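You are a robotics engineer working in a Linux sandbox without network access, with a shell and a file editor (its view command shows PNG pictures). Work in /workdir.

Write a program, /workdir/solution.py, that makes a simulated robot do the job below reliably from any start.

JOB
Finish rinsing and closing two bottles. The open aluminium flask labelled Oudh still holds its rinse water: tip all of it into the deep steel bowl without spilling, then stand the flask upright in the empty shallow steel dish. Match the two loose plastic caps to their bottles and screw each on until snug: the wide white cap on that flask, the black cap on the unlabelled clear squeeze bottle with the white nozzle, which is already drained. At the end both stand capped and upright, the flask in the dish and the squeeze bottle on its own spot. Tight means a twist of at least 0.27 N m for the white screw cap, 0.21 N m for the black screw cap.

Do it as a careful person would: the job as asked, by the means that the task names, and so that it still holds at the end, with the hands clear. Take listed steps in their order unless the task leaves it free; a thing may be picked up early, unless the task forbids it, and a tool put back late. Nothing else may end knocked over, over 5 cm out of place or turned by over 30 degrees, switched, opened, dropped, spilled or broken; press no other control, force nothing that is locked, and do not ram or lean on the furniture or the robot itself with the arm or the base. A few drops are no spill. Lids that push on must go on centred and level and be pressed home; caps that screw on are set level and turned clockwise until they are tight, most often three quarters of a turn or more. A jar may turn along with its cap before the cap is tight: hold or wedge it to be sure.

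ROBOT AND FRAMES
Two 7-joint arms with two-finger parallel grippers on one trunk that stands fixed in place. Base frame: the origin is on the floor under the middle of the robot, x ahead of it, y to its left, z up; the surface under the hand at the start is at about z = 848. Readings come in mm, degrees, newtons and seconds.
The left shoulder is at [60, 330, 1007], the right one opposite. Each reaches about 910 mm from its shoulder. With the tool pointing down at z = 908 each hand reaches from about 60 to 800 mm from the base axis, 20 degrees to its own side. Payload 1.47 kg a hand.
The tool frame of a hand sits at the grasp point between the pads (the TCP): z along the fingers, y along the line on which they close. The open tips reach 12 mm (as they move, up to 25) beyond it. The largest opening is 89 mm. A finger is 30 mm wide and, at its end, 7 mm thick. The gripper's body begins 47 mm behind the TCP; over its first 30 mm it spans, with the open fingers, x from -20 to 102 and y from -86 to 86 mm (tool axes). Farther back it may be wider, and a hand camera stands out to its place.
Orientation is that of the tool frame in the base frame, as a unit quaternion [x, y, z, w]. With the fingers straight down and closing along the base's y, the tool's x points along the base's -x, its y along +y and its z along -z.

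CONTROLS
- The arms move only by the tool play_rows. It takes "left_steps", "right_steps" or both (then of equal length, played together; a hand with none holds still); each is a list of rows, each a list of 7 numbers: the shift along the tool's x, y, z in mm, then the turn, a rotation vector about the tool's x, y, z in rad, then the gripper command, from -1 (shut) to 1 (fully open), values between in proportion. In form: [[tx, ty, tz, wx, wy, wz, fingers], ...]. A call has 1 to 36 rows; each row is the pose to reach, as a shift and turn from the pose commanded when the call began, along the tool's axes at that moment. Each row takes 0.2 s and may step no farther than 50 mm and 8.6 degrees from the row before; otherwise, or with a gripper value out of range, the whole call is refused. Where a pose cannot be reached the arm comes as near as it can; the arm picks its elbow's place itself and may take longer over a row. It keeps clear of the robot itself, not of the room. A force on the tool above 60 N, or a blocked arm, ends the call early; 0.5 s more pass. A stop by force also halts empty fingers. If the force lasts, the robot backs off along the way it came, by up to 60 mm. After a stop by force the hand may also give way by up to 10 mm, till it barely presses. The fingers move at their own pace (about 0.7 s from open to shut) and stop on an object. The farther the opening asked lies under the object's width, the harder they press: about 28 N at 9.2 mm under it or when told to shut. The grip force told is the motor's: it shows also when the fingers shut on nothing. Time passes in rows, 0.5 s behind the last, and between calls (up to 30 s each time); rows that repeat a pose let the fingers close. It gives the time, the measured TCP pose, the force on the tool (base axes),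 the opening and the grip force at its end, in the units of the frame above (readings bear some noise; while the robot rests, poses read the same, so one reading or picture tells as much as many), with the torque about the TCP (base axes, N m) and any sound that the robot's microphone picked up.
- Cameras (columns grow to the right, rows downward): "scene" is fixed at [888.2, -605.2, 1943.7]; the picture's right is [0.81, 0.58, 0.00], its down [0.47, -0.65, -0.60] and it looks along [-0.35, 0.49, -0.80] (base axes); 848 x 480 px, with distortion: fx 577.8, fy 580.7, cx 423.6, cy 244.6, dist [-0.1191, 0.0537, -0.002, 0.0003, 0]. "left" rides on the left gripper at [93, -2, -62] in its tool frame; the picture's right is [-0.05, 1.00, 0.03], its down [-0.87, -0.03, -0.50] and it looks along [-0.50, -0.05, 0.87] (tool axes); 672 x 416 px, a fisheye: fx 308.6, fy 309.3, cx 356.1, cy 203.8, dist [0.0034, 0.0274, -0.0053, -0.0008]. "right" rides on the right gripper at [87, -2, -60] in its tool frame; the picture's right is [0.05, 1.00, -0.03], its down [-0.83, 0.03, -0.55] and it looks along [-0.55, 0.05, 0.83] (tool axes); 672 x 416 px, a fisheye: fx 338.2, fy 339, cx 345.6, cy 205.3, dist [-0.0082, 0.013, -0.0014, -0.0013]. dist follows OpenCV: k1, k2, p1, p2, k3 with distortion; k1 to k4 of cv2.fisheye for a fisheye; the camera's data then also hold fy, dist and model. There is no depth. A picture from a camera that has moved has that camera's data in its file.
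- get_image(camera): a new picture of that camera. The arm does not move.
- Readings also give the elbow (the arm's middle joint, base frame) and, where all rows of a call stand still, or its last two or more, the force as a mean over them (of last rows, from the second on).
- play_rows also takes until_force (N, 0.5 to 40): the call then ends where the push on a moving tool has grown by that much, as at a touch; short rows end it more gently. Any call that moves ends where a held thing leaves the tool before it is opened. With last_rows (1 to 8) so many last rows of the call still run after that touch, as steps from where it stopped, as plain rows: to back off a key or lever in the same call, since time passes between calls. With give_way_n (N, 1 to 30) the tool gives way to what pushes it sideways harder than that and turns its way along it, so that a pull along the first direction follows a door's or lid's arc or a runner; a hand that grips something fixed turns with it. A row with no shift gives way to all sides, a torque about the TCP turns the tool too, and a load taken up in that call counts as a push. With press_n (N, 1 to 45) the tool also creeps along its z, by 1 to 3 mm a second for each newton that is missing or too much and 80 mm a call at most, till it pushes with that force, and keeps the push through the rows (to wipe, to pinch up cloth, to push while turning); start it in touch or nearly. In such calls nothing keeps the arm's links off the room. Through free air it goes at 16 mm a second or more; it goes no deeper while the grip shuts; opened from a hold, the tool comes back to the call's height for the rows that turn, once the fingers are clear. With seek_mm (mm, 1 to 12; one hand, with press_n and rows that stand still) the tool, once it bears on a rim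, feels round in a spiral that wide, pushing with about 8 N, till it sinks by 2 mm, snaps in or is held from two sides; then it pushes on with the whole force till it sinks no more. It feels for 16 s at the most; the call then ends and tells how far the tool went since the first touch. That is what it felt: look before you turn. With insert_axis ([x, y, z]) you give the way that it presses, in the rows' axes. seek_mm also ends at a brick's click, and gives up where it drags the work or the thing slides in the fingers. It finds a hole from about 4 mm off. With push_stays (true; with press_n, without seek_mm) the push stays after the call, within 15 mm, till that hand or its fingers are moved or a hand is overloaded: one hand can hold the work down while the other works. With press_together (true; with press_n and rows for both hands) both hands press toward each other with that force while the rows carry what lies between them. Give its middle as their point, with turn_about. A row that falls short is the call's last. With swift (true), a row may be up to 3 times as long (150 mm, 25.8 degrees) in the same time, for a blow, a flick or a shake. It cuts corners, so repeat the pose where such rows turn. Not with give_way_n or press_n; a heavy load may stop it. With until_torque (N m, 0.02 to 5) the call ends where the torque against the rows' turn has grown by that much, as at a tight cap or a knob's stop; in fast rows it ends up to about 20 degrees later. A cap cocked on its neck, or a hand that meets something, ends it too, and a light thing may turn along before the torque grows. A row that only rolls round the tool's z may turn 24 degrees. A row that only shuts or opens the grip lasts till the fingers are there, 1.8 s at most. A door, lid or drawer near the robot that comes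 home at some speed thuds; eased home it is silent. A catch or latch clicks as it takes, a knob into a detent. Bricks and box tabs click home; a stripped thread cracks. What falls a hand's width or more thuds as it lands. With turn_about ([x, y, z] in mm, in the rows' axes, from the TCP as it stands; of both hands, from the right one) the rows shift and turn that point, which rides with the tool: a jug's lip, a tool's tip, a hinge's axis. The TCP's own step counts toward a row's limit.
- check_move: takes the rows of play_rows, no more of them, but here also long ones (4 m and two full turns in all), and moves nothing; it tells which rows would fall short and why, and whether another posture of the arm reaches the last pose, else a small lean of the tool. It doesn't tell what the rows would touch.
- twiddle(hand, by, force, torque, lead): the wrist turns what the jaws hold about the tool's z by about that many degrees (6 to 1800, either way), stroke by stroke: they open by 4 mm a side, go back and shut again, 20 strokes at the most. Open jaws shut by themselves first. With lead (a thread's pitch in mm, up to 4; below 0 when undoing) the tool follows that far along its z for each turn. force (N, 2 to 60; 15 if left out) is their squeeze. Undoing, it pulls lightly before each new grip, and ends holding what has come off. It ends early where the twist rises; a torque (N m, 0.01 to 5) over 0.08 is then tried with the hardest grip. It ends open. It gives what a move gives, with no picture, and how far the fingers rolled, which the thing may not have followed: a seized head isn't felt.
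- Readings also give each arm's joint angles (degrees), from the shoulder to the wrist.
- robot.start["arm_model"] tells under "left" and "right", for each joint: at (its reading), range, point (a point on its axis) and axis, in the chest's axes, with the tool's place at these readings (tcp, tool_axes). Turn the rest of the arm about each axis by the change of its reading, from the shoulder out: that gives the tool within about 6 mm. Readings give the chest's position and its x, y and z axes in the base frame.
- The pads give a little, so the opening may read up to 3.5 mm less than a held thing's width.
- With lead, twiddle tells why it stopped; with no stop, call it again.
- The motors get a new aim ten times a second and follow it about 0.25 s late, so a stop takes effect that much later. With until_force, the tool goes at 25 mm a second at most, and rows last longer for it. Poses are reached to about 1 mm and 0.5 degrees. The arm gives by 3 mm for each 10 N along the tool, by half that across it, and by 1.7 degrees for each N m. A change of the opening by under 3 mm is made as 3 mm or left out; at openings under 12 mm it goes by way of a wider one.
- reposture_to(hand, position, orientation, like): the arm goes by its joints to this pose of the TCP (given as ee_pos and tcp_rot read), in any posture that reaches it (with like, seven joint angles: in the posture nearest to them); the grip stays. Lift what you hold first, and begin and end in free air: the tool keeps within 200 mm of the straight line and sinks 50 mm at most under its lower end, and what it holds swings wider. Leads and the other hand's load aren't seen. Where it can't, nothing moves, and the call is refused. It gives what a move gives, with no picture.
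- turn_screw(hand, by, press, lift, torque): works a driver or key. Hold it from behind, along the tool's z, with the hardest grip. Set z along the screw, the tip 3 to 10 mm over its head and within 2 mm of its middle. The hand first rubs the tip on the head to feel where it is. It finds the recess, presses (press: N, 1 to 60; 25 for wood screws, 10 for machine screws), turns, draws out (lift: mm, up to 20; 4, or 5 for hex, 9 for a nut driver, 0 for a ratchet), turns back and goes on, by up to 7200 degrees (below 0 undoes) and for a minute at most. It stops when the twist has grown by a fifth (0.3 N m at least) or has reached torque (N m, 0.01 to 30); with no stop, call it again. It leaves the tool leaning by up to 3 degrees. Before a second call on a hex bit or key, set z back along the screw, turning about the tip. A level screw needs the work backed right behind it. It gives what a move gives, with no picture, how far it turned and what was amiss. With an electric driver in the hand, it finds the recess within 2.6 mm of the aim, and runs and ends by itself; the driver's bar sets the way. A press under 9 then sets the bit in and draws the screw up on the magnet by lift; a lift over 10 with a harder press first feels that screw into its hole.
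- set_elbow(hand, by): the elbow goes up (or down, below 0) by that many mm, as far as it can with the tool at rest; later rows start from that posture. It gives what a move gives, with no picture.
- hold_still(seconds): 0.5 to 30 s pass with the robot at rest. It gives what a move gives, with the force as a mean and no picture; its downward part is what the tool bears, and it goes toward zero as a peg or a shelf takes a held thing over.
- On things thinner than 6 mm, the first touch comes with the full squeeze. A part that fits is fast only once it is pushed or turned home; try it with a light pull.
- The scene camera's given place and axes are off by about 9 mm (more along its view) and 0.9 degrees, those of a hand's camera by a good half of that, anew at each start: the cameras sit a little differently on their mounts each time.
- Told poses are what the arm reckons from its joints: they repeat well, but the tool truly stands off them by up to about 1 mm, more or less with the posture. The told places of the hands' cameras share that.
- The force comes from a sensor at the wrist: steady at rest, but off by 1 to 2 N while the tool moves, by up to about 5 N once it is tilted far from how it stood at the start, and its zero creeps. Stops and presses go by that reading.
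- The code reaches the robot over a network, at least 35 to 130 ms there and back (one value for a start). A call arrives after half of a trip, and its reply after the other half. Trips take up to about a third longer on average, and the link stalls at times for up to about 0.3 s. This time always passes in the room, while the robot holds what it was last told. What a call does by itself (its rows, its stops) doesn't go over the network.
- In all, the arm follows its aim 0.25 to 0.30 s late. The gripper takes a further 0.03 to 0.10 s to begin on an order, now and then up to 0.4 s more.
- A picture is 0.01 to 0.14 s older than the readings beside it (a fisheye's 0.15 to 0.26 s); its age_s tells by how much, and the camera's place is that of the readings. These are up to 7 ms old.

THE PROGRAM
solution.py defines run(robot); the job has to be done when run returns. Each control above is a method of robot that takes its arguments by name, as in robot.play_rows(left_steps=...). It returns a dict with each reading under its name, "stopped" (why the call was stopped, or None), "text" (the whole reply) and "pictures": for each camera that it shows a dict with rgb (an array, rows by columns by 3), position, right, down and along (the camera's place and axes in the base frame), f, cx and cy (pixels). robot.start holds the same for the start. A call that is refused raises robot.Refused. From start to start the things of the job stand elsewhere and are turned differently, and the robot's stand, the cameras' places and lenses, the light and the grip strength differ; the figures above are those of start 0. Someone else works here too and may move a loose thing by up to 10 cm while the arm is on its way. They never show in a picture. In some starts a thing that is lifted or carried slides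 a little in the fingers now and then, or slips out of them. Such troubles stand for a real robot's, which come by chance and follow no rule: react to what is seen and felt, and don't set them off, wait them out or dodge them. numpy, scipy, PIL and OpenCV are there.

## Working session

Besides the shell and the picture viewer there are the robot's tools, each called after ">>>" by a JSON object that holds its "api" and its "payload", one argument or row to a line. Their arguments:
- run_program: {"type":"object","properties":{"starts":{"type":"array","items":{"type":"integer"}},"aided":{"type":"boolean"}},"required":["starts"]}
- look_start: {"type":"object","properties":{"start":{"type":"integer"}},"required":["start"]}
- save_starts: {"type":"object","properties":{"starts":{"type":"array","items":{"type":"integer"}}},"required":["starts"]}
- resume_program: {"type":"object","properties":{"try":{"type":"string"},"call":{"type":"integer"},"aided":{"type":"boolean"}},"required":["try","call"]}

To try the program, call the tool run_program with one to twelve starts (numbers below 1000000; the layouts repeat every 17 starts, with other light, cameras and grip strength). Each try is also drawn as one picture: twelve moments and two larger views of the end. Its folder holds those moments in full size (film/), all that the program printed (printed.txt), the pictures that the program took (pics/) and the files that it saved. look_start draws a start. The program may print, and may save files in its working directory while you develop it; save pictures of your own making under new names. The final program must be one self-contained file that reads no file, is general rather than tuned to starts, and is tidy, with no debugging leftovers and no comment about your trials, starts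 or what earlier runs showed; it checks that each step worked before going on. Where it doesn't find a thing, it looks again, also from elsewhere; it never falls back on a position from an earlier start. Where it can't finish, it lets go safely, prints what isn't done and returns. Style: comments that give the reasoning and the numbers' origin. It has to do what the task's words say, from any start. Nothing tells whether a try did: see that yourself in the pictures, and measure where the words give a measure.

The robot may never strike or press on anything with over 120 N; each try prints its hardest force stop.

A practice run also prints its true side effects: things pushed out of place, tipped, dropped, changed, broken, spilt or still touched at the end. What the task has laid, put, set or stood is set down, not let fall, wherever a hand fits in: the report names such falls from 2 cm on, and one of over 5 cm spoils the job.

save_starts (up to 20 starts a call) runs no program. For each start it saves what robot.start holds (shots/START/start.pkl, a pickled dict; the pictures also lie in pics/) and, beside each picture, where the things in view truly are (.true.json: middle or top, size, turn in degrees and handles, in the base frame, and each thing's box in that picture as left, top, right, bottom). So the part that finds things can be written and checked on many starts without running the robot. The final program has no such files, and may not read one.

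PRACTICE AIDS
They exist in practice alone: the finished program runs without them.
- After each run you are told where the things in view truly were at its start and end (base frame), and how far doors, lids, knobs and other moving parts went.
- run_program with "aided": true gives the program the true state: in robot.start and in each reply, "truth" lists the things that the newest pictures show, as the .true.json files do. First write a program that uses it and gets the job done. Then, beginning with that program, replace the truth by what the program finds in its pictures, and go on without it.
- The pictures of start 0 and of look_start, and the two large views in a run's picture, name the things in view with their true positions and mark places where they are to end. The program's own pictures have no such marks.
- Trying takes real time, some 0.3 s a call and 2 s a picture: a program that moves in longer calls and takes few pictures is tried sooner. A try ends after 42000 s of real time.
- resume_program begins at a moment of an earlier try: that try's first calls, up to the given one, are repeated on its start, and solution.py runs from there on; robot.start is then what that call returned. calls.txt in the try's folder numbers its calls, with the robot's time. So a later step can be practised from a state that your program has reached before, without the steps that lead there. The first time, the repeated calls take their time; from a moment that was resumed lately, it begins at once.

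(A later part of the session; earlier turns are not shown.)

>>> {"api": "run_program", "payload": {
  "starts": [0,2,4,5,6,7,8,9],
  "aided": true
}}

```text
start 0: the program ran to its end; ended at 136 s after 71 calls; force stops 0; side effects: oudh flask tipped; oudh flask is still touched; picture: runs/016_start0/film.png
truly, at the start (base frame, mm): aluminium flask middle [703.0, 102.0, 781.0], turned 97.0 degrees; steel wash bowl middle [639.0, -26.0, 752.0], turned 17.0 degrees; steel drip dish middle [815.0, 95.0, 728.0], turned 97.0 degrees; plain plastic bottle middle [421.0, -153.0, 895.0], turned 97.0 degrees; white nozzle middle [421.0, -153.0, 941.0], turned 97.0 degrees; roller plug middle [386.0, -66.0, 855.0], turned -37.0 degrees; roll-on bottle middle [349.0, 30.0, 882.0], turned 97.0 degrees; black screw cap middle [497.0, -194.0, 862.0], turned 97.0 degrees; oil pump middle [294.0, 441.0, 908.0], slid to -0.0 (shut 0.0, open 13.0); atomiser button middle [449.0, 311.0, 817.0], slid to -0.0 (shut 0.0, open 6.0); glass stirring rod middle [276.0, 288.0, 779.0], turned 46.0 degrees; steel tumbler middle [266.0, 278.0, 754.0], turned 46.0 degrees; rose water atomiser middle [449.0, 311.0, 762.0], turned 127.0 degrees
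truly, at the end (base frame, mm): aluminium flask middle [695.0, -31.0, 915.0], turned 121.0 degrees; steel wash bowl middle [639.0, -26.0, 752.0], turned 17.0 degrees; steel drip dish middle [815.0, 95.0, 728.0], turned 97.0 degrees; plain plastic bottle middle [421.0, -153.0, 895.0], turned 97.0 degrees; syringe plunger middle [664.0, -188.0, 728.0], slid to -0.0 (shut 0.0, open 58.0); felt pen middle [734.0, -188.0, 723.0], turned -165.0 degrees; syringe middle [664.0, -207.0, 728.0], turned 91.0 degrees; black screw cap middle [497.0, -194.0, 862.0], turned 97.0 degrees; white screw cap middle [712.0, 194.0, 727.0], turned 97.0 degrees; white nozzle middle [421.0, -153.0, 941.0], turned 97.0 degrees; roller plug middle [386.0, -66.0, 855.0], turned -37.0 degrees; black screw cap middle [555.0, -429.0, 813.0], turned 100.0 degrees; roll-on bottle middle [349.0, 30.0, 882.0], turned 97.0 degrees; roller plug middle [718.0, -329.0, 729.0], turned -159.0 degrees; roller plug middle [759.0, -325.0, 729.0], turned -66.0 degrees; steel plug dish middle [740.0, -332.0, 727.0], turned 97.0 degrees
truly, parts that move: oil pump slides from 0 (shut) to 13 (open) mm: -0 at the start, -0 to -0 on the way, -0 at the end; atomiser button slides from 0 (shut) to 6 (open) mm: -0 at the start, -0 to -0 on the way, -0 at the end; syringe plunger slides from 0 (shut) to 58 (open) mm: -0 at the start, -0 to -0 on the way, -0 at the end; gift case lid turns from 0 (shut) to 105 (open) degrees: -0 at the start, -0 to -0 on the way, -0 at the end
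, line 1297, in g
    L(name, *map(s, a)); r = f(self, *a, **k)
                             ~^^^^^^^^^^^^^^^
  File "solution.py", line 1162, in empty_flask
    rig.move(hand, tip[4:], POURING)
    ~~~~~~~~^^^^^^^^^^^^^^^^^^^^^^^^
  File "solution.py", line 994, in move
    raise Trouble(f"the {hand} hand did not arrive: {stopped or 'it fell short'}")
<run_path>.Trouble: the left hand did not arrive: stopped in row 25 (left hand): the arm was blocked; the commanded pose is now the measured one

robot 136 s, cpu 28 s

start 2: the program ran to its end; ended at 649 s after 353 calls; force stops 0; side effects: musk bottle was pushed out of place; musk bottle is still touched; musk bottle/cap is still touched; picture: runs/016_start2/film.png
truly, at the start (base frame, mm): aluminium flask middle [557.0, -153.0, 775.0], turned -89.0 degrees; steel wash bowl middle [581.0, -10.0, 747.0], turned 106.0 degrees; steel drip dish middle [447.0, -136.0, 723.0], turned -89.0 degrees; plain plastic bottle middle [862.0, 74.0, 890.0], turned -89.0 degrees
truly, at the end (base frame, mm): aluminium flask middle [449.0, -133.0, 779.0], turned -75.0 degrees; steel wash bowl middle [581.0, -10.0, 747.0], turned 106.0 degrees; steel drip dish middle [447.0, -136.0, 723.0], turned -89.0 degrees; plain plastic bottle middle [461.0, 84.0, 760.0], turned -121.0 degrees; black screw cap middle [461.0, 84.0, 808.0], turned -101.0 degrees; white nozzle middle [461.0, 84.0, 806.0], turned -121.0 degrees; felt pen middle [555.0, 138.0, 718.0], turned 9.0 degrees; syringe plunger middle [624.0, 132.0, 723.0], slid to -0.0 (shut 0.0, open 58.0); syringe middle [626.0, 150.0, 723.0], turned -95.0 degrees; roller plug middle [543.0, 277.0, 724.0], turned 108.0 degrees; white screw cap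 middle [449.0, -133.0, 836.0], turned 61.0 degrees; steel plug dish middle [562.0, 282.0, 722.0], turned -89.0 degrees; roller plug middle [583.0, 277.0, 724.0], turned 16.0 degrees; roller plug middle [551.0, 299.0, 724.0], turned 41.0 degrees; roller plug middle [574.0, 301.0, 724.0], turned 83.0 degrees; gold cap middle [535.0, 378.0, 729.0], turned -89.0 degrees
truly, parts that move: syringe plunger slides from 0 (shut) to 58 (open) mm: -0 at the start, -0 to -0 on the way, -0 at the end; atomiser button slides from 0 (shut) to 6 (open) mm: -0 at the start, -0 to -0 on the way, -0 at the end; oil pump slides from 0 (shut) to 13 (open) mm: -0 at the start, -0 to -0 on the way, -0 at the end
 "solution.py", line 1297, in g
    L(name, *map(s, a)); r = f(self, *a, **k)
                             ~^^^^^^^^^^^^^^^
  File "solution.py", line 1237, in close
    self.tighten(hand, cap)
    ~~~~~~~~~~~~^^^^^^^^^^^
  File "solution.py", line 1297, in g
    L(name, *map(s, a)); r = f(self, *a, **k)
                             ~^^^^^^^^^^^^^^^
  File "solution.py", line 1219, in tighten
    raise Trouble(f"the {cap} does not get tight")
<run_path>.Trouble: the black cap does not get tight

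robot 649 s, cpu 73 s

start 4: the program ran to its end; ended at 334 s after 155 calls; force stops 0; side effects: oudh flask is still touched; picture: runs/016_start4/film.png
truly, at the start (base frame, mm): aluminium flask middle [727.0, 16.0, 772.0], turned 84.0 degrees; steel wash bowl middle [649.0, -117.0, 743.0], turned 65.0 degrees; steel drip dish middle [834.0, -15.0, 719.0], turned 84.0 degrees; plain plastic bottle middle [396.0, -169.0, 886.0], turned 84.0 degrees; white nozzle middle [396.0, -169.0, 932.0], turned 84.0 degrees; black screw cap middle [460.0, -227.0, 854.0], turned 84.0 degrees; roll-on bottle middle [366.0, 25.0, 874.0], turned 84.0 degrees; roller plug middle [380.0, -77.0, 847.0], turned -50.0 degrees; black screw cap middle [464.0, -468.0, 804.0], turned 87.0 degrees; oil pump middle [404.0, 438.0, 899.0], slid to -0.0 (shut 0.0, open 13.0); black screw cap middle [425.0, -555.0, 804.0], turned 85.0 degrees; attar stock bottle middle [464.0, -468.0, 756.0], turned 87.0 degrees; atomiser button middle [549.0, 242.0, 808.0], slid to -0.0 (shut 0.0, open 6.0)
truly, at the end (base frame, mm): aluminium flask middle [494.0, 64.0, 902.0], turned 164.0 degrees; steel wash bowl middle [649.0, -117.0, 743.0], turned 65.0 degrees; steel drip dish middle [834.0, -15.0, 719.0], turned 84.0 degrees; plain plastic bottle middle [396.0, -169.0, 886.0], turned 84.0 degrees; white screw cap middle [494.0, -7.0, 849.0], turned 66.0 degrees; roll-on bottle middle [366.0, 25.0, 874.0], turned 84.0 degrees; roller plug middle [380.0, -77.0, 847.0], turned -50.0 degrees; atomiser button middle [549.0, 242.0, 808.0], slid to -0.0 (shut 0.0, open 6.0); white nozzle middle [396.0, -169.0, 932.0], turned 84.0 degrees; rose water atomiser middle [549.0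, 242.0, 754.0], turned 125.0 degrees; small steel funnel middle [616.0, 187.0, 731.0], turned 98.0 degrees; black screw cap middle [460.0, -227.0, 854.0], turned 84.0 degrees; small glass beaker middle [679.0, 268.0, 740.0], turned 137.0 degrees; steel tumbler middle [339.0, 323.0, 746.0], turned 122.0 degrees; sponge middle [656.0, 364.0, 723.0]; syringe plunger middle [624.0, -258.0, 720.0], slid to -0.0 (shut 0.0, open 58.0)
truly, parts that move: oil pump slides from 0 (shut) to 13 (open) mm: -0 at the start, -0 to -0 on the way, -0 at the end; atomiser button slides from 0 (shut) to 6 (open) mm: -0 at the start, -0 to -0 on the way, -0 at the end; kitchen scale tare button slides from 0 (shut) to 2 (open) mm: -0 at the start, -0 to -0 on the way, -0 at the end; gift case lid turns from 0 (shut) to 105 (open) degrees: -0 at the start, -0 to -0 on the way, -0 at the end; syringe plunger slides from 0 (shut) to 58 (open) mm: -0 at the start, -0 to -0 on the way, -0 at the end
^^^
  File "solution.py", line 1101, in carry
    self.rig.move(way.hand, way.leg("cross"), CAREFUL)
    ~~~~~~~~~~~~~^^^^^^^^^^^^^^^^^^^^^^^^^^^^^^^^^^^^^
  File "solution.py", line 987, in move
    stopped = self.play(hand, self.rows_to(hand, part), **options)
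  File "solution.py", line 961, in play
    raise Trouble(f"the {hand} hand does not hold the {name}: its opening reads {self.tool(hand)[2]:.0f} mm")
<run_path>.Trouble: the right hand does not hold the white cap: its opening reads 0 mm

robot 334 s, cpu 68 s

start 5: the program ran to its end; ended at 560 s after 324 calls; force stops 0; side effects: musk bottle is still touched; picture: runs/016_start5/film.png
truly, at the start (base frame, mm): aluminium flask middle [704.0, 102.0, 786.0], turned 95.0 degrees; steel wash bowl middle [682.0, -67.0, 757.0], turned -164.0 degrees; steel drip dish middle [815.0, 91.0, 733.0], turned 95.0 degrees; plain plastic bottle middle [414.0, -143.0, 900.0], turned 95.0 degrees; white nozzle middle [414.0, -143.0, 946.0], turned 95.0 degrees; roll-on bottle middle [348.0, 41.0, 888.0], turned 95.0 degrees; roller plug middle [381.0, -56.0, 860.0], turned -39.0 degrees; black screw cap middle [488.0, -188.0, 867.0], turned 95.0 degrees; oil pump middle [307.0, 454.0, 913.0], slid to -0.0 (shut 0.0, open 13.0); atomiser button middle [465.0, 302.0, 822.0], slid to -0.0 (shut 0.0, open 6.0); glass stirring rod middle [274.0, 319.0, 784.0], turned 38.0 degrees
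truly, at the end (base frame, mm): aluminium flask middle [813.0, 92.0, 790.0], turned 105.0 degrees; steel wash bowl middle [682.0, -67.0, 757.0], turned -164.0 degrees; steel drip dish middle [815.0, 91.0, 733.0], turned 95.0 degrees; plain plastic bottle middle [413.0, -143.0, 900.0], turned 93.0 degrees; black screw cap middle [413.0, -143.0, 948.0], turned 4.0 degrees; white nozzle middle [413.0, -143.0, 946.0], turned 93.0 degrees; roller plug middle [381.0, -56.0, 860.0], turned -39.0 degrees; roll-on bottle middle [348.0, 41.0, 888.0], turned 95.0 degrees; syringe plunger middle [655.0, -187.0, 733.0], slid to -0.0 (shut 0.0, open 58.0); syringe middle [654.0, -205.0, 733.0], turned 89.0 degrees; black screw cap middle [538.0, -424.0, 818.0], turned 98.0 degrees; attar stock bottle middle [538.0, -424.0, 770.0], turned 98.0 degrees; felt pen middle [724.0, -189.0, 729.0], turned -167.0 degrees; roller plug middle [704.0, -329.0, 734.0], turned -161.0 degrees; black screw cap middle [515.0, -516.0, 818.0], turned 96.0 degrees; roller plug middle [715.0, -352.0, 734.0], turned -94.0 degrees
truly, parts that move: oil pump slides from 0 (shut) to 13 (open) mm: -0 at the start, -0 to -0 on the way, -0 at the end; atomiser button slides from 0 (shut) to 6 (open) mm: -0 at the start, -0 to -0 on the way, -0 at the end; syringe plunger slides from 0 (shut) to 58 (open) mm: -0 at the start, -0 to -0 on the way, -0 at the end; gift case lid turns from 0 (shut) to 105 (open) degrees: -0 at the start, -0 to -0 on the way, -0 at the end
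on.py", line 956, in play
    stopped = self.call("play_rows", **self.steps(hand, rows), **options)["stopped"]
              ~~~~~~~~~^^^^^^^^^^^^^^^^^^^^^^^^^^^^^^^^^^^^^^^^^^^^^^^^^^
  File "solution.py", line 1266, in _c
    try: r = _call(self, control, **k)
             ~~~~~^^^^^^^^^^^^^^^^^^^^
  File "solution.py", line 920, in call
    raise Trouble(f"{control} was refused: {refusal}") from None
<run_path>.Trouble: play_rows was refused: row 1 steps farther than a row can; nothing moved

robot 560 s, cpu 60 s

start 6: the program ran to its end; ended at 167 s after 83 calls; force stops 0; side effects: oudh flask is still touched; picture: runs/016_start6/film.png
truly, at the start (base frame, mm): aluminium flask middle [706.0, 28.0, 779.0], turned 83.0 degrees; steel wash bowl middle [616.0, -144.0, 751.0], turned -87.0 degrees; steel drip dish middle [813.0, -5.0, 727.0], turned 83.0 degrees; plain plastic bottle middle [373.0, -154.0, 894.0], turned 83.0 degrees; white nozzle middle [373.0, -154.0, 940.0], turned 83.0 degrees; roll-on bottle middle [345.0, 40.0, 881.0], turned 83.0 degrees; black screw cap middle [436.0, -212.0, 861.0], turned 83.0 degrees; roller plug middle [358.0, -62.0, 854.0], turned -51.0 degrees; atomiser button middle [447.0, 329.0, 816.0], slid to -0.0 (shut 0.0, open 6.0); oil pump middle [388.0, 453.0, 907.0], slid to -0.0 (shut 0.0, open 13.0)
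truly, at the end (base frame, mm): aluminium flask middle [816.0, 6.0, 786.0], turned 50.0 degrees; steel wash bowl middle [616.0, -144.0, 751.0], turned -87.0 degrees; steel drip dish middle [813.0, -5.0, 727.0], turned 83.0 degrees; plain plastic bottle middle [373.0, -154.0, 894.0], turned 83.0 degrees; white screw cap middle [736.0, 115.0, 726.0], turned 83.0 degrees; felt pen middle [668.0, -261.0, 722.0], turned -179.0 degrees; syringe plunger middle [600.0, -245.0, 727.0], slid to -0.0 (shut 0.0, open 58.0); small glass beaker middle [670.0, 289.0, 747.0], turned 141.0 degrees; atomiser button middle [447.0, 329.0, 816.0], slid to -0.0 (shut 0.0, open 6.0); small steel funnel middle [580.0, 259.0, 738.0], turned 70.0 degrees; oil pump middle [388.0, 453.0, 907.0], slid to -0.0 (shut 0.0, open 13.0); sponge middle [683.0, 368.0, 731.0]; rose water atomiser middle [447.0, 329.0, 761.0], turned 101.0 degrees; tester card middle [948.0, 372.0, 718.0], turned 83.0 degrees; black screw cap middle [436.0, -212.0, 861.0], turned 83.0 degrees; steel plug dish middle [640.0, -403.0, 726.0], turned 83.0 degrees
truly, parts that move: atomiser button slides from 0 (shut) to 6 (open) mm: -0 at the start, -0 to -0 on the way, -0 at the end; oil pump slides from 0 (shut) to 13 (open) mm: -0 at the start, -0 to -0 on the way, -0 at the end; kitchen scale tare button slides from 0 (shut) to 2 (open) mm: -0 at the start, -0 to -0 on the way, -0 at the end; gift case lid turns from 0 (shut) to 105 (open) degrees: -0 at the start, -0 to -0 on the way, -0 at the end; syringe plunger slides from 0 (shut) to 58 (open) mm: -0 at the start, -0 to -0 on the way, -0 at the end
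^^^^^^^^^^^^^^^^^^^^^^^^^^^^
  File "solution.py", line 1297, in g
    L(name, *map(s, a)); r = f(self, *a, **k)
                             ~^^^^^^^^^^^^^^^
  File "solution.py", line 1119, in set_down
    rig.move(hand, shifted(target, 20 * UP), CAREFUL)
    ~~~~~~~~^^^^^^^^^^^^^^^^^^^^^^^^^^^^^^^^^^^^^^^^^
  File "solution.py", line 994, in move
    raise Trouble(f"the {hand} hand did not arrive: {stopped or 'it fell short'}")
<run_path>.Trouble: the right hand did not arrive: it fell short

robot 167 s, cpu 30 s

start 7: the program ran to its end; ended at 607 s after 294 calls; force stops 0; side effects: none; picture: runs/016_start7/film.png
truly, at the start (base frame, mm): aluminium flask middle [523.0, -148.0, 780.0], turned -92.0 degrees; steel wash bowl middle [557.0, 22.0, 751.0], turned -60.0 degrees; steel drip dish middle [414.0, -124.0, 727.0], turned -92.0 degrees; plain plastic bottle middle [840.0, 61.0, 894.0], turned -92.0 degrees; felt pen middle [537.0, 143.0, 722.0], turned 6.0 degrees
truly, at the end (base frame, mm): aluminium flask middle [415.0, -121.0, 784.0], turned -78.0 degrees; steel wash bowl middle [557.0, 22.0, 751.0], turned -60.0 degrees; steel drip dish middle [414.0, -124.0, 727.0], turned -92.0 degrees; plain plastic bottle middle [840.0, 60.0, 894.0], turned -77.0 degrees; white screw cap middle [415.0, -121.0, 841.0], turned -3.0 degrees; tester card middle [310.0, -511.0, 718.0], turned -92.0 degrees
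truly, parts that move: syringe plunger slides from 0 (shut) to 58 (open) mm: -0 at the start, -0 to -0 on the way, -0 at the end; atomiser button slides from 0 (shut) to 6 (open) mm: -0 at the start, -0 to -0 on the way, -0 at the end; oil pump slides from 0 (shut) to 13 (open) mm: -0 at the start, -0 to -0 on the way, -0 at the end; kitchen scale tare button slides from 0 (shut) to 2 (open) mm: -0 at the start, -0 to -0 on the way, -0 at the end
robot 608 s, cpu 76 s

start 8: the program ran to its end; ended at 626 s after 302 calls; force stops 0; side effects: none; picture: runs/016_start8/film.png
truly, at the start (base frame, mm): aluminium flask middle [546.0, -170.0, 767.0], turned -91.0 degrees; steel wash bowl middle [599.0, -38.0, 739.0], turned -8.0 degrees; steel drip dish middle [436.0, -147.0, 715.0], turned -91.0 degrees; plain plastic bottle middle [861.0, 43.0, 882.0], turned -91.0 degrees
truly, at the end (base frame, mm): aluminium flask middle [439.0, -155.0, 771.0], turned -62.0 degrees; steel wash bowl middle [599.0, -38.0, 739.0], turned -8.0 degrees; steel drip dish middle [440.0, -145.0, 715.0], turned -93.0 degrees; plain plastic bottle middle [861.0, 43.0, 882.0], turned -95.0 degrees; white screw cap middle [439.0, -155.0, 828.0], turned 15.0 degrees
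truly, parts that move: syringe plunger slides from 0 (shut) to 58 (open) mm: -0 at the start, -0 to -0 on the way, -0 at the end; atomiser button slides from 0 (shut) to 6 (open) mm: -0 at the start, -0 to -0 on the way, -0 at the end; oil pump slides from 0 (shut) to 13 (open) mm: -0 at the start, -0 to -0 on the way, -0 at the end; kitchen scale tare button slides from 0 (shut) to 2 (open) mm: -0 at the start, -0 to -0 on the way, -0 at the end
robot 626 s, cpu 73 s

start 9: the program ran to its end; ended at 563 s after 287 calls; force stops 0; side effects: musk bottle is still touched; picture: runs/016_start9/film.png
truly, at the start (base frame, mm): aluminium flask middle [689.0, 60.0, 773.0], turned 92.0 degrees; steel wash bowl middle [633.0, -102.0, 744.0], turned -128.0 degrees; steel drip dish middle [799.0, 43.0, 720.0], turned 92.0 degrees; plain plastic bottle middle [385.0, -169.0, 887.0], turned 92.0 degrees; white nozzle middle [385.0, -169.0, 933.0], turned 92.0 degrees; roll-on bottle middle [330.0, 19.0, 874.0], turned 92.0 degrees; black screw cap middle [457.0, -217.0, 854.0], turned 92.0 degrees; roller plug middle [357.0, -79.0, 847.0], turned -42.0 degrees; glass stirring rod middle [364.0, 294.0, 771.0], turned 53.0 degrees; oil pump middle [311.0, 434.0, 900.0], slid to -0.0 (shut 0.0, open 13.0); atomiser button middle [494.0, 359.0, 809.0], slid to -0.0 (shut 0.0, open 6.0); steel tumbler middle [355.0, 282.0, 746.0], turned 53.0 degrees; black screw cap middle [494.0, -456.0, 805.0], turned 95.0 degrees
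truly, at the end (base frame, mm): aluminium flask middle [799.0, 45.0, 777.0], turned 126.0 degrees; steel wash bowl middle [633.0, -102.0, 744.0], turned -128.0 degrees; steel drip dish middle [799.0, 43.0, 720.0], turned 92.0 degrees; plain plastic bottle middle [385.0, -169.0, 887.0], turned 91.0 degrees; black screw cap middle [385.0, -169.0, 935.0], turned -4.0 degrees; white nozzle middle [385.0, -169.0, 933.0], turned 91.0 degrees; roll-on bottle middle [330.0, 19.0, 874.0], turned 92.0 degrees; syringe plunger middle [623.0, -226.0, 720.0], slid to -0.0 (shut 0.0, open 58.0); syringe middle [622.0, -244.0, 720.0], turned 86.0 degrees; black screw cap middle [494.0, -456.0, 805.0], turned 95.0 degrees; attar stock bottle middle [494.0, -456.0, 757.0], turned 95.0 degrees; felt pen middle [693.0, -231.0, 715.0], turned -170.0 degrees; roller plug middle [665.0, -370.0, 721.0], turned -164.0 degrees; black screw cap middle [466.0, -547.0, 805.0], turned 93.0 degrees; roller plug middle [675.0, -394.0, 721.0], turned -97.0 degrees; steel plug dish middle [686.0, -375.0, 719.0], turned 92.0 degrees
truly, parts that move: oil pump slides from 0 (shut) to 13 (open) mm: -0 at the start, -0 to -0 on the way, -0 at the end; atomiser button slides from 0 (shut) to 6 (open) mm: -0 at the start, -0 to -0 on the way, -0 at the end; kitchen scale tare button slides from 0 (shut) to 2 (open) mm: -0 at the start, -0 to -0 on the way, -0 at the end; gift case lid turns from 0 (shut) to 105 (open) degrees: -0 at the start, -0 to -0 on the way, -0 at the end; syringe plunger slides from 0 (shut) to 58 (open) mm: -0 at the start, -0 to -0 on the way, -0 at the end
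on.py", line 956, in play
    stopped = self.call("play_rows", **self.steps(hand, rows), **options)["stopped"]
              ~~~~~~~~~^^^^^^^^^^^^^^^^^^^^^^^^^^^^^^^^^^^^^^^^^^^^^^^^^^
  File "solution.py", line 1266, in _c
    try: r = _call(self, control, **k)
             ~~~~~^^^^^^^^^^^^^^^^^^^^
  File "solution.py", line 920, in call
    raise Trouble(f"{control} was refused: {refusal}") from None
<run_path>.Trouble: play_rows was refused: row 1 steps farther than a row can; nothing moved

robot 562 s, cpu 71 s
```

```bash
cd /workdir && cat > dev/lg.sh <<'E'
#!/bin/bash
# lg.sh run from_pattern|-N count
f=/workdir/runs/$1/log.txt
flt() { grep -v "^regrip\|-> regrip\|^      view [0-9]\|^  File\|^    [a-zA-Z~^ ]*[~^]\|^Traceback" | sed -E 's/  +/ /g; s/, /,/g; s/stopped in //' | cut -c1-${W:-220}; }
if [[ "$2" == -* ]]; then awk '/^Traceback/{exit} 1' $f | flt | tail $2; else awk -v p="$2" '$0 ~ p {f=1} f' $f | flt | head -$3; fi
E
chmod +x dev/lg.sh; echo == 0; W=700 dev/lg.sh 016_start0 -14; echo == 6; W=500 dev/lg.sh 016_start6 -16; echo == 4; dev/lg.sh 016_start4 -40 | grep -v hold_s
```

```text
== 0
 refine ['bowl'] [638.3 -23.7 719.3] -> [638.1 -24.5 719.3] 0.67
 -> look [-0.2 -0.8 0. ]
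carry Way(left 5.3 lift [703,108,897,-96,58,0,0] q[1,50,2,69,59,77,-116] | cross [651,-20,897,-66,58,0,0] q[16,30,10,102,91,31,-120] | tip [695,-26,918,-156,58,135,30] q[66,69,-58,104,-4,-59,-104] | lift [651,-20,932,-66,58,0,0] q[17,27,9,103,86,31,-114] | cross [812,101,932,-66,58,0,0] q[7,52,0,64,68,52,-98] | lower [812,101,781,-66,58,0,0] q[6,67,3,59,74,46,-111] | leave [783,165,1098,-66,58,0,0] q[2,37,-3,64,61,65,-87])
 64 t116 play_r l [702.5 108.6 896.7] yaw 264.0 F [0.6,1.2,-1.9] T [-0.25,0.06,-0.06] g 56.1 q [2,50,0,69,59,78,-116] 
 65 t119 play_r l [650.6 -19.8 897.5] yaw -65.9 F [0.8,1.9,-1.7] T [-0.28,0.01,-0.19] g 56.1 q [16,30,10,102,91,31,-120] 
 66 t120 hold_s l [650.8 -19.7 897.5] yaw -65.9 F [0.8,2.1,-1.5] T [-0.26,0.03,-0.2] g 56.1 q [16,30,10,102,91,31,-120] 
 TRUE aluminium flask [652.0,-25.0,901.0] foot [839.0,963.0] yaw 127.0 tilt 0
look bowl view21
 refine ['bowl'] [638.1 -24.5 719.3] -> [635.5 -25.1 719.3] 0.51
 -> look [-2.6 -0.6 0. ]
 68 check every row is in reach
 69 t125 play_r l [690.6 37.8 871.6] yaw 253.4 F [0.1,1.2,-0.6] T [-0.19,0.02,-0.07] g 56.1 q [42,36,-20,95,19,26,-93] 
 70 t130 play_r l [712.9 10.3 886.6] yaw 202.1 F [0.8,1.2,-0.5] T [-0.12,0.09,-0.14] g 56.1 q [61,44,-39,103,-4,-4,-101] 
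 71 t136 play_r l [695.2 -27.1 920.3] yaw 152.5 F [1.7,2.0,-0.5] T [-0.07,0.02,-0.38] g 56.1 q [62,63,-50,104,-4,-58,-114] row 25 (left hand): the arm was blocked; the commanded pose is now the measured one {'the left wrist leant on something,up to 36 N': '','stops so far': 1}
== 6
 72 t145 hold_s r [ 612.6 -179.3 917.1] yaw 88.3 F [-0.4,0.3,-0.7] T [-0.03,0.01,0.06] g 55.7 q [63,74,-54,60,-21,100,-47] 
 73 t146 hold_s r [ 612.6 -179.3 917.1] yaw 88.3 F [-0.2,0.5,-0.6] T [-0.02,0.02,0.02] g 55.7 q [63,74,-54,60,-21,100,-47] 
 TRUE aluminium flask [610.0,-206.0,922.0] foot [848.0,995.0] yaw -66.0 tilt 146
 75 t147 hold_s l [ 650.4 288.3 1096.5] yaw -80.2 F [0.2,0.3,-0.4] T [-0.05,0.0,-0.04] g 88.8 q [-20,24,1,88,69,92,-113] 
 77 t152 play_r r [ 622.5 -217.1 870. ] yaw 73.0 F [-0.2,0.0,-0.6] T [0.0,-0.02,-0.01] g 55.7 q [63,24,-49,121,-9,23,-45] 
 78 t156 play_r r [ 629.7 -148.4 895.9] yaw 65.9 F [-0.3,-0.3,-0.4] T [0.05,-0.02,-0.03] g 55.7 q [1,20,5,117,84,46,-126] 
carry Way(right 0.9 lift [630,-148,931,66,58,0,0] q[1,16,4,117,81,48,-122] | cross [810,-11,931,66,58,0,0] q[14,56,3,57,65,45,-92] | lower [810,-11,780,66,58,0,0] q[13,72,7,51,70,40,-104] | leave [782,-75,1097,66,58,0,0] q[9,38,0,63,58,56,-81])
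 79 t158 play_r r [ 629.1 -148.4 931.2] yaw 66.0 F [-0.6,0.0,-0.2] T [0.0,-0.03,-0.07] g 55.7 q [1,16,4,117,81,48,-122] 
 80 t163 play_r r [809.7 -10.6 931.5] yaw 66.2 F [-0.6,-0.4,-0.2] T [0.03,-0.03,-0.06] g 55.7 q [13,56,3,58,65,44,-92] 
 81 t164 hold_s r [809.6 -10.8 931.8] yaw 66.2 F [-0.6,-0.3,-0.4] T [0.04,-0.04,-0.06] g 55.7 q [13,56,3,58,65,44,-92] 
 TRUE aluminium flask [817.0,5.0,911.0] foot [843.0,978.0] yaw 50.0 tilt 12
look dish view24
 refine ['dish'] [812.7 -6.1 718.3] -> [809.6 -5.1 718.3] 0.70
 -> look [-3.1 1. 0. ]
set_down right flask [809.6 -5.1 722.3]
 83 t167 play_r r [809. -10.1 807.7] yaw 65.8 F [-1.2,-0.5,6.2] T [0.1,-0.03,-0.05] g 55.7 q [13,68,5,55,72,40,-104] 
== 4
let_go left white cap
 127 t288 play_r l [ 476.3 -115.8 868.5] yaw 267.1 F [-0.1,0.0,0.2] T [0.01,-0.01,0.01] g 57.2 q [30,28,16,100,2,45,-50] 
 128 t290 play_r l [ 476.9 -116.4 938.7] yaw 267.1 F [-0.1,-0.1,0.0] T [0.01,0.0,0.0] g 57.2 q [30,24,17,94,3,55,-49] 
 TRUE white screw cap [477.0,-120.0,849.0] foot [841.0,857.0] yaw 37.0 tilt 0
 131 t293 play_r l [ 476.4 -116. 1090. ] yaw 266.6 F [-0.1,-0.1,-0.3] T [0.0,0.01,-0.01] g 57.2 q [30,22,18,73,2,78,-47] 
look white cap view31
 refine ['white cap'] [ 477. -120.5 840.3] -> [ 476.6 -120.6 840.3] 0.95
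 -> look [-0.4 -0.1 0. ]
 132 t295 repost l [ 300.2 399.9 1150.2] yaw 0.1 F [0.1,-0.1,0.1] T [0.02,0.02,0.01] g 57.2 q [-16,-41,0,121,0,100,-16] 
take Way(left 0.2 grip [497,71,895,-96,84,0,0] q[2,28,0,122,84,87,-150] | approach [504,141,1090,-96,84,0,0] q[-3,7,-5,118,77,98,-126]) flask
 133 t300 repost l [ 503.8 140. 1090.3] yaw 264.0 F [-0.9,-0.3,-0.2] T [-0.07,0.07,0.05] g 57.2 q [-5,7,-3,118,77,98,-126] 
 134 t302 play_r l [ 503.7 140.4 1090.3] yaw 264.0 F [-0.8,-0.4,-0.1] T [-0.05,0.07,0.03] g 88.8 q [-5,7,-3,118,77,98,-126] 
 135 t303 play_r l [ 504.1 140.5 1019.9] yaw 263.9 F [-0.7,-0.3,0.1] T [-0.02,0.05,0.03] g 88.8 q [-5,13,-3,120,77,96,-135] 
look flask view32
 refine ['flask'] [495.9 64. 840.3] -> [495. 60.8 840.3] 0.97
 -> look [-1. -3.3 0. ]
 138 t308 play_r l [494.7 67.6 895.5] yaw 263.9 F [-0.6,-0.1,0.0] T [-0.04,0.06,0.01] g 88.8 q [1,28,2,122,84,86,-149] 
 139 t309 play_r l [494.7 67.7 895.6] yaw 263.9 F [-0.5,-0.2,0.2] T [-0.03,0.06,0.02] g 56.8 q [1,28,2,122,84,86,-149] 
 TRUE aluminium flask [494.0,64.0,902.0] foot [841.0,964.0] yaw 164.0 tilt 0
take Way(right 1.7 grip [477,-121,867,24,0,0,0] q[27,7,0,126,0,47,3] | approach [477,-121,1090,24,0,0,0] q[27,-2,0,99,0,83,3] | lift [477,-121,902,24,0,0,0] q[27,4,0,124,0,53,3] | cross [496,64,1026,114,0,0,0] q[33,23,12
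 142 t313 repost r [ 476.6 -122.1 1090.2] yaw 23.8 F [0.1,-0.1,0.3] T [0.02,0.01,0.01] g 88.8 q [25,-3,2,100,0,83,3] 
 143 t315 play_r r [ 476.3 -120.6 1090.4] yaw 23.8 F [0.1,0.0,0.1] T [0.01,0.02,0.01] g 56.8 q [25,-2,2,100,0,83,3] 
 144 t317 play_r r [ 476. -120.3 937. ] yaw 24.2 F [0.1,-0.2,0.4] T [0.05,0.02,0.01] g 56.8 q [24,1,2,120,0,59,2] 
look white cap view34
 refine ['white cap'] [ 476.6 -120.6 840.3] -> [ 476.9 -120.9 840.3] 0.96
 -> look [ 0.3 -0.3 0. ]
 147 t320 play_r r [ 477.3 -121.4 897. ] yaw 23.8 F [0.2,-0.1,0.4] T [0.03,0.04,0.0] g 56.8 q [24,4,2,124,0,51,3] 
 148 t322 play_r r [ 476.5 -121. 874.4] yaw 24.2 F [0.1,-0.2,0.5] T [0.05,0.02,0.0] g 56.8 q [24,6,2,126,-1,48,3] {'until_force': 3} 
 149 t325 play_r r [ 477. -121. 862.8] yaw 23.8 F [0.1,-0.3,0.7] T [0.03,0.05,0.01] g 56.8 q [24,7,2,127,0,46,3] {'until_force': 2.5} row 11 (right hand): the force on the tool changed by as much as was asked; the comman
 150 t326 play_r r [ 477. -120.8 866. ] yaw 24.2 F [0.0,0.0,0.2] T [0.01,0.01,0.0] g 56.8 q [24,7,2,126,0,47,2] 
 151 t327 play_r r [ 477.2 -120.7 866.1] yaw 24.2 F [0.1,-0.1,0.4] T [0.02,0.03,0.0] g 33.6 q [24,7,2,126,0,47,2] 
 TRUE white screw cap [478.0,-120.0,849.0] foot [841.0,857.0] yaw 37.0 tilt 0
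carry Way(right 1.4 lift [477,-121,901,24,0,0,0] q[24,4,2,124,0,52,3] | cross [494,61,1025,114,0,0,0] q[31,22,15,79,-6,79,-69] | lower [494,61,980,114,0,0,0] q[30,23,15,86,-6,72,-68] | stroke [494,61,980,34,0,0,0] q[39,2
 154 t330 play_r r [ 476.5 -121.1 901. ] yaw 23.8 F [0.0,-0.1,0.1] T [0.02,0.01,0.0] g 33.6 q [24,4,2,124,0,52,3] 
 155 t334 play_r r [ 489.5 8.2 1025. ] yaw 87.7 F [0.0,0.2,0.3] T [-0.01,-0.01,0.01] g 0.0 q [28,14,12,90,-3,76,-48] row 18 (right hand): the held thing left the tool; the commanded pose is now the measured one {'heard':
```

```bash
cd /workdir && W=330 dev/lg.sh 016_start6 "^take" 30; grep "^    155" runs/016_start4/log.txt | cut -c200-; ls runs/016_start0/film runs/016_start0 | head -40
```

```text
take Way(right 3.8 grip [707,21,776,96,58,0,0] q[14,69,0,55,66,66,-117] | approach [641,-81,1097,96,58,0,0] q[8,27,-5,77,60,85,-103] | lift [707,21,896,96,58,0,0] q[15,56,-1,60,64,71,-109] | cross [629,-149,896,66,58,0,0] q[8,20,-4,117,86,49,-127] | tip [612,-180,917,36,58,135,-30] q[63,73,-52,60,-23,100,-46] | lift [629,-149,93
 53 t106 repost r [ 640.7 -80.7 1096.8] yaw 96.1 F [-0.2,-0.3,0.4] T [-0.01,-0.02,-0.03] g 88.8 q [6,27,-2,76,59,85,-102] 
 54 t106 play_r r [ 640.9 -80.8 1096.5] yaw 96.0 F [-0.5,-0.4,0.1] T [0.03,-0.04,-0.07] g 88.8 q [6,27,-2,77,59,85,-102] 
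 55 t109 play_r r [714.3 -48. 901.3] yaw 96.0 F [-0.8,0.2,0.3] T [-0.01,-0.06,-0.09] g 88.8 q [7,54,2,62,60,75,-112] 
 56 t110 hold_s r [714.3 -48.3 901.3] yaw 95.9 F [-0.4,-0.1,0.2] T [0.01,-0.02,-0.05] g 88.8 q [7,54,1,62,60,74,-112] 
look flask view18
 refine ['flask'] [706.3 26.6 718.3] -> [706.1 27.4 718.3] 0.79
 -> look [-0.2 0.8 0. ]
 58 t114 play_r r [706.4 21.8 776.2] yaw 96.2 F [-0.6,0.0,0.0] T [0.03,-0.04,-0.08] g 88.8 q [13,69,2,55,64,66,-116] 
 59 t115 play_r r [706.7 21.7 776.3] yaw 96.1 F [-0.3,-0.2,2.5] T [-0.02,0.02,-0.03] g 56.0 q [13,69,2,55,64,66,-116] 
 60 t116 hold_s r [706.7 21.7 776.3] yaw 96.2 F [-0.1,0.1,2.7] T [0.01,-0.01,-0.06] g 56.0 q [13,69,2,55,64,66,-116] 
 TRUE aluminium flask [706.0,28.0,780.0] foot [718.0,841.0] yaw 83.0 tilt 0
 62 t117 hold_s r [706.7 21.7 776.3] yaw 96.2 F [-0.3,0.2,2.8] T [0.0,-0.02,-0.08] g 56.0 q [13,69,2,55,64,66,-116] 
look bowl view20
 refine ['bowl'] [ 616.2 -143.9 718.3] -> [ 616.8 -143. 718.3] 0.51
 -> look [0.6 0.9 0. ]
carry Way(right 3.3 lift [707,22,896,96,58,0,0] q[13,56,1,60,62,70,-109] | cross [629,-148,896,66,58,0,0] q[6,20,-1,117,85,48,-127] | tip [612,-180,917,36,58,135,-30] q[62,72,-50,60,-24,101,-45] | lift [629,-148,931,66,58,0,0] q[6,16,-1,117,82,49,-122] | cross [810,-11,931,66,58,0,0] q[16,56,-2,57,69,46,-92] | lower [810,-11,780
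 64 t121 play_r r [706.6 21.4 896.1] yaw 96.0 F [-0.5,-0.5,-0.5] T [0.03,-0.04,-0.08] g 55.7 q [13,56,2,60,61,69,-108] 
 65 t125 play_r r [ 629.1 -148.7 895.5] yaw 65.8 F [-0.3,-0.2,-0.5] T [0.02,0.0,-0.02] g 55.7 q [6,20,-1,117,86,48,-128] 
 66 t126 hold_s r [ 629.2 -148.4 895.4] yaw 65.8 F [-0.4,-0.1,-0.6] T [0.02,-0.01,-0.04] g 55.7 q [6,20,-1,117,86,48,-128] 
 TRUE aluminium flask [637.0,-132.0,874.0] foot [806.0,942.0] yaw 50.0 tilt 12
look bowl view21
 refine ['bowl'] [ 616.8 -143. 718.3] -> [ 619.4 -145.1 718.3] 0.33
 refine ['bowl'] [ 619.8 -146. 718.3] -> [ 619.4 -145.1 718.3] 0.33
 refine ['bowl'] [ 589.8 -134. 718.3] -> [ 595.1 -137. 718.3] 0.17
 refine ['bowl'] [ 553.8 -233. 718.3] -> [ 554.6 -232.8 718.3] 0.13
 refine ['bowl'] [ 592.8 -236. 718.3] -> [ 592.4 -234.9 718.3] 0.12
 -> look [ 2.6 -2.1 0. ]
 68 check every row is in reach
 69 t131 play_r r [ 625.9 -215.5 872.3] yaw 71.4 F [0.2,0.6,-0.9] T [-0.02,0.01,-0.04] g 55.7 q [54,20,-41,123,-1,20,-54] 
 commanded pose is now the measured one {'heard': 'thud'}
runs/016_start0:
calls.txt
dump.pkl
film
film.png
log.txt
pics
printed.txt
solution.py

runs/016_start0/film:
00_0s.png
01_11s.png
02_17s.png
03_28s.png
04_39s.png
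05_51s.png
06_56s.png
07_67s.png
08_105s.png
09_116s.png
10_125s.png
11_136s.png
```

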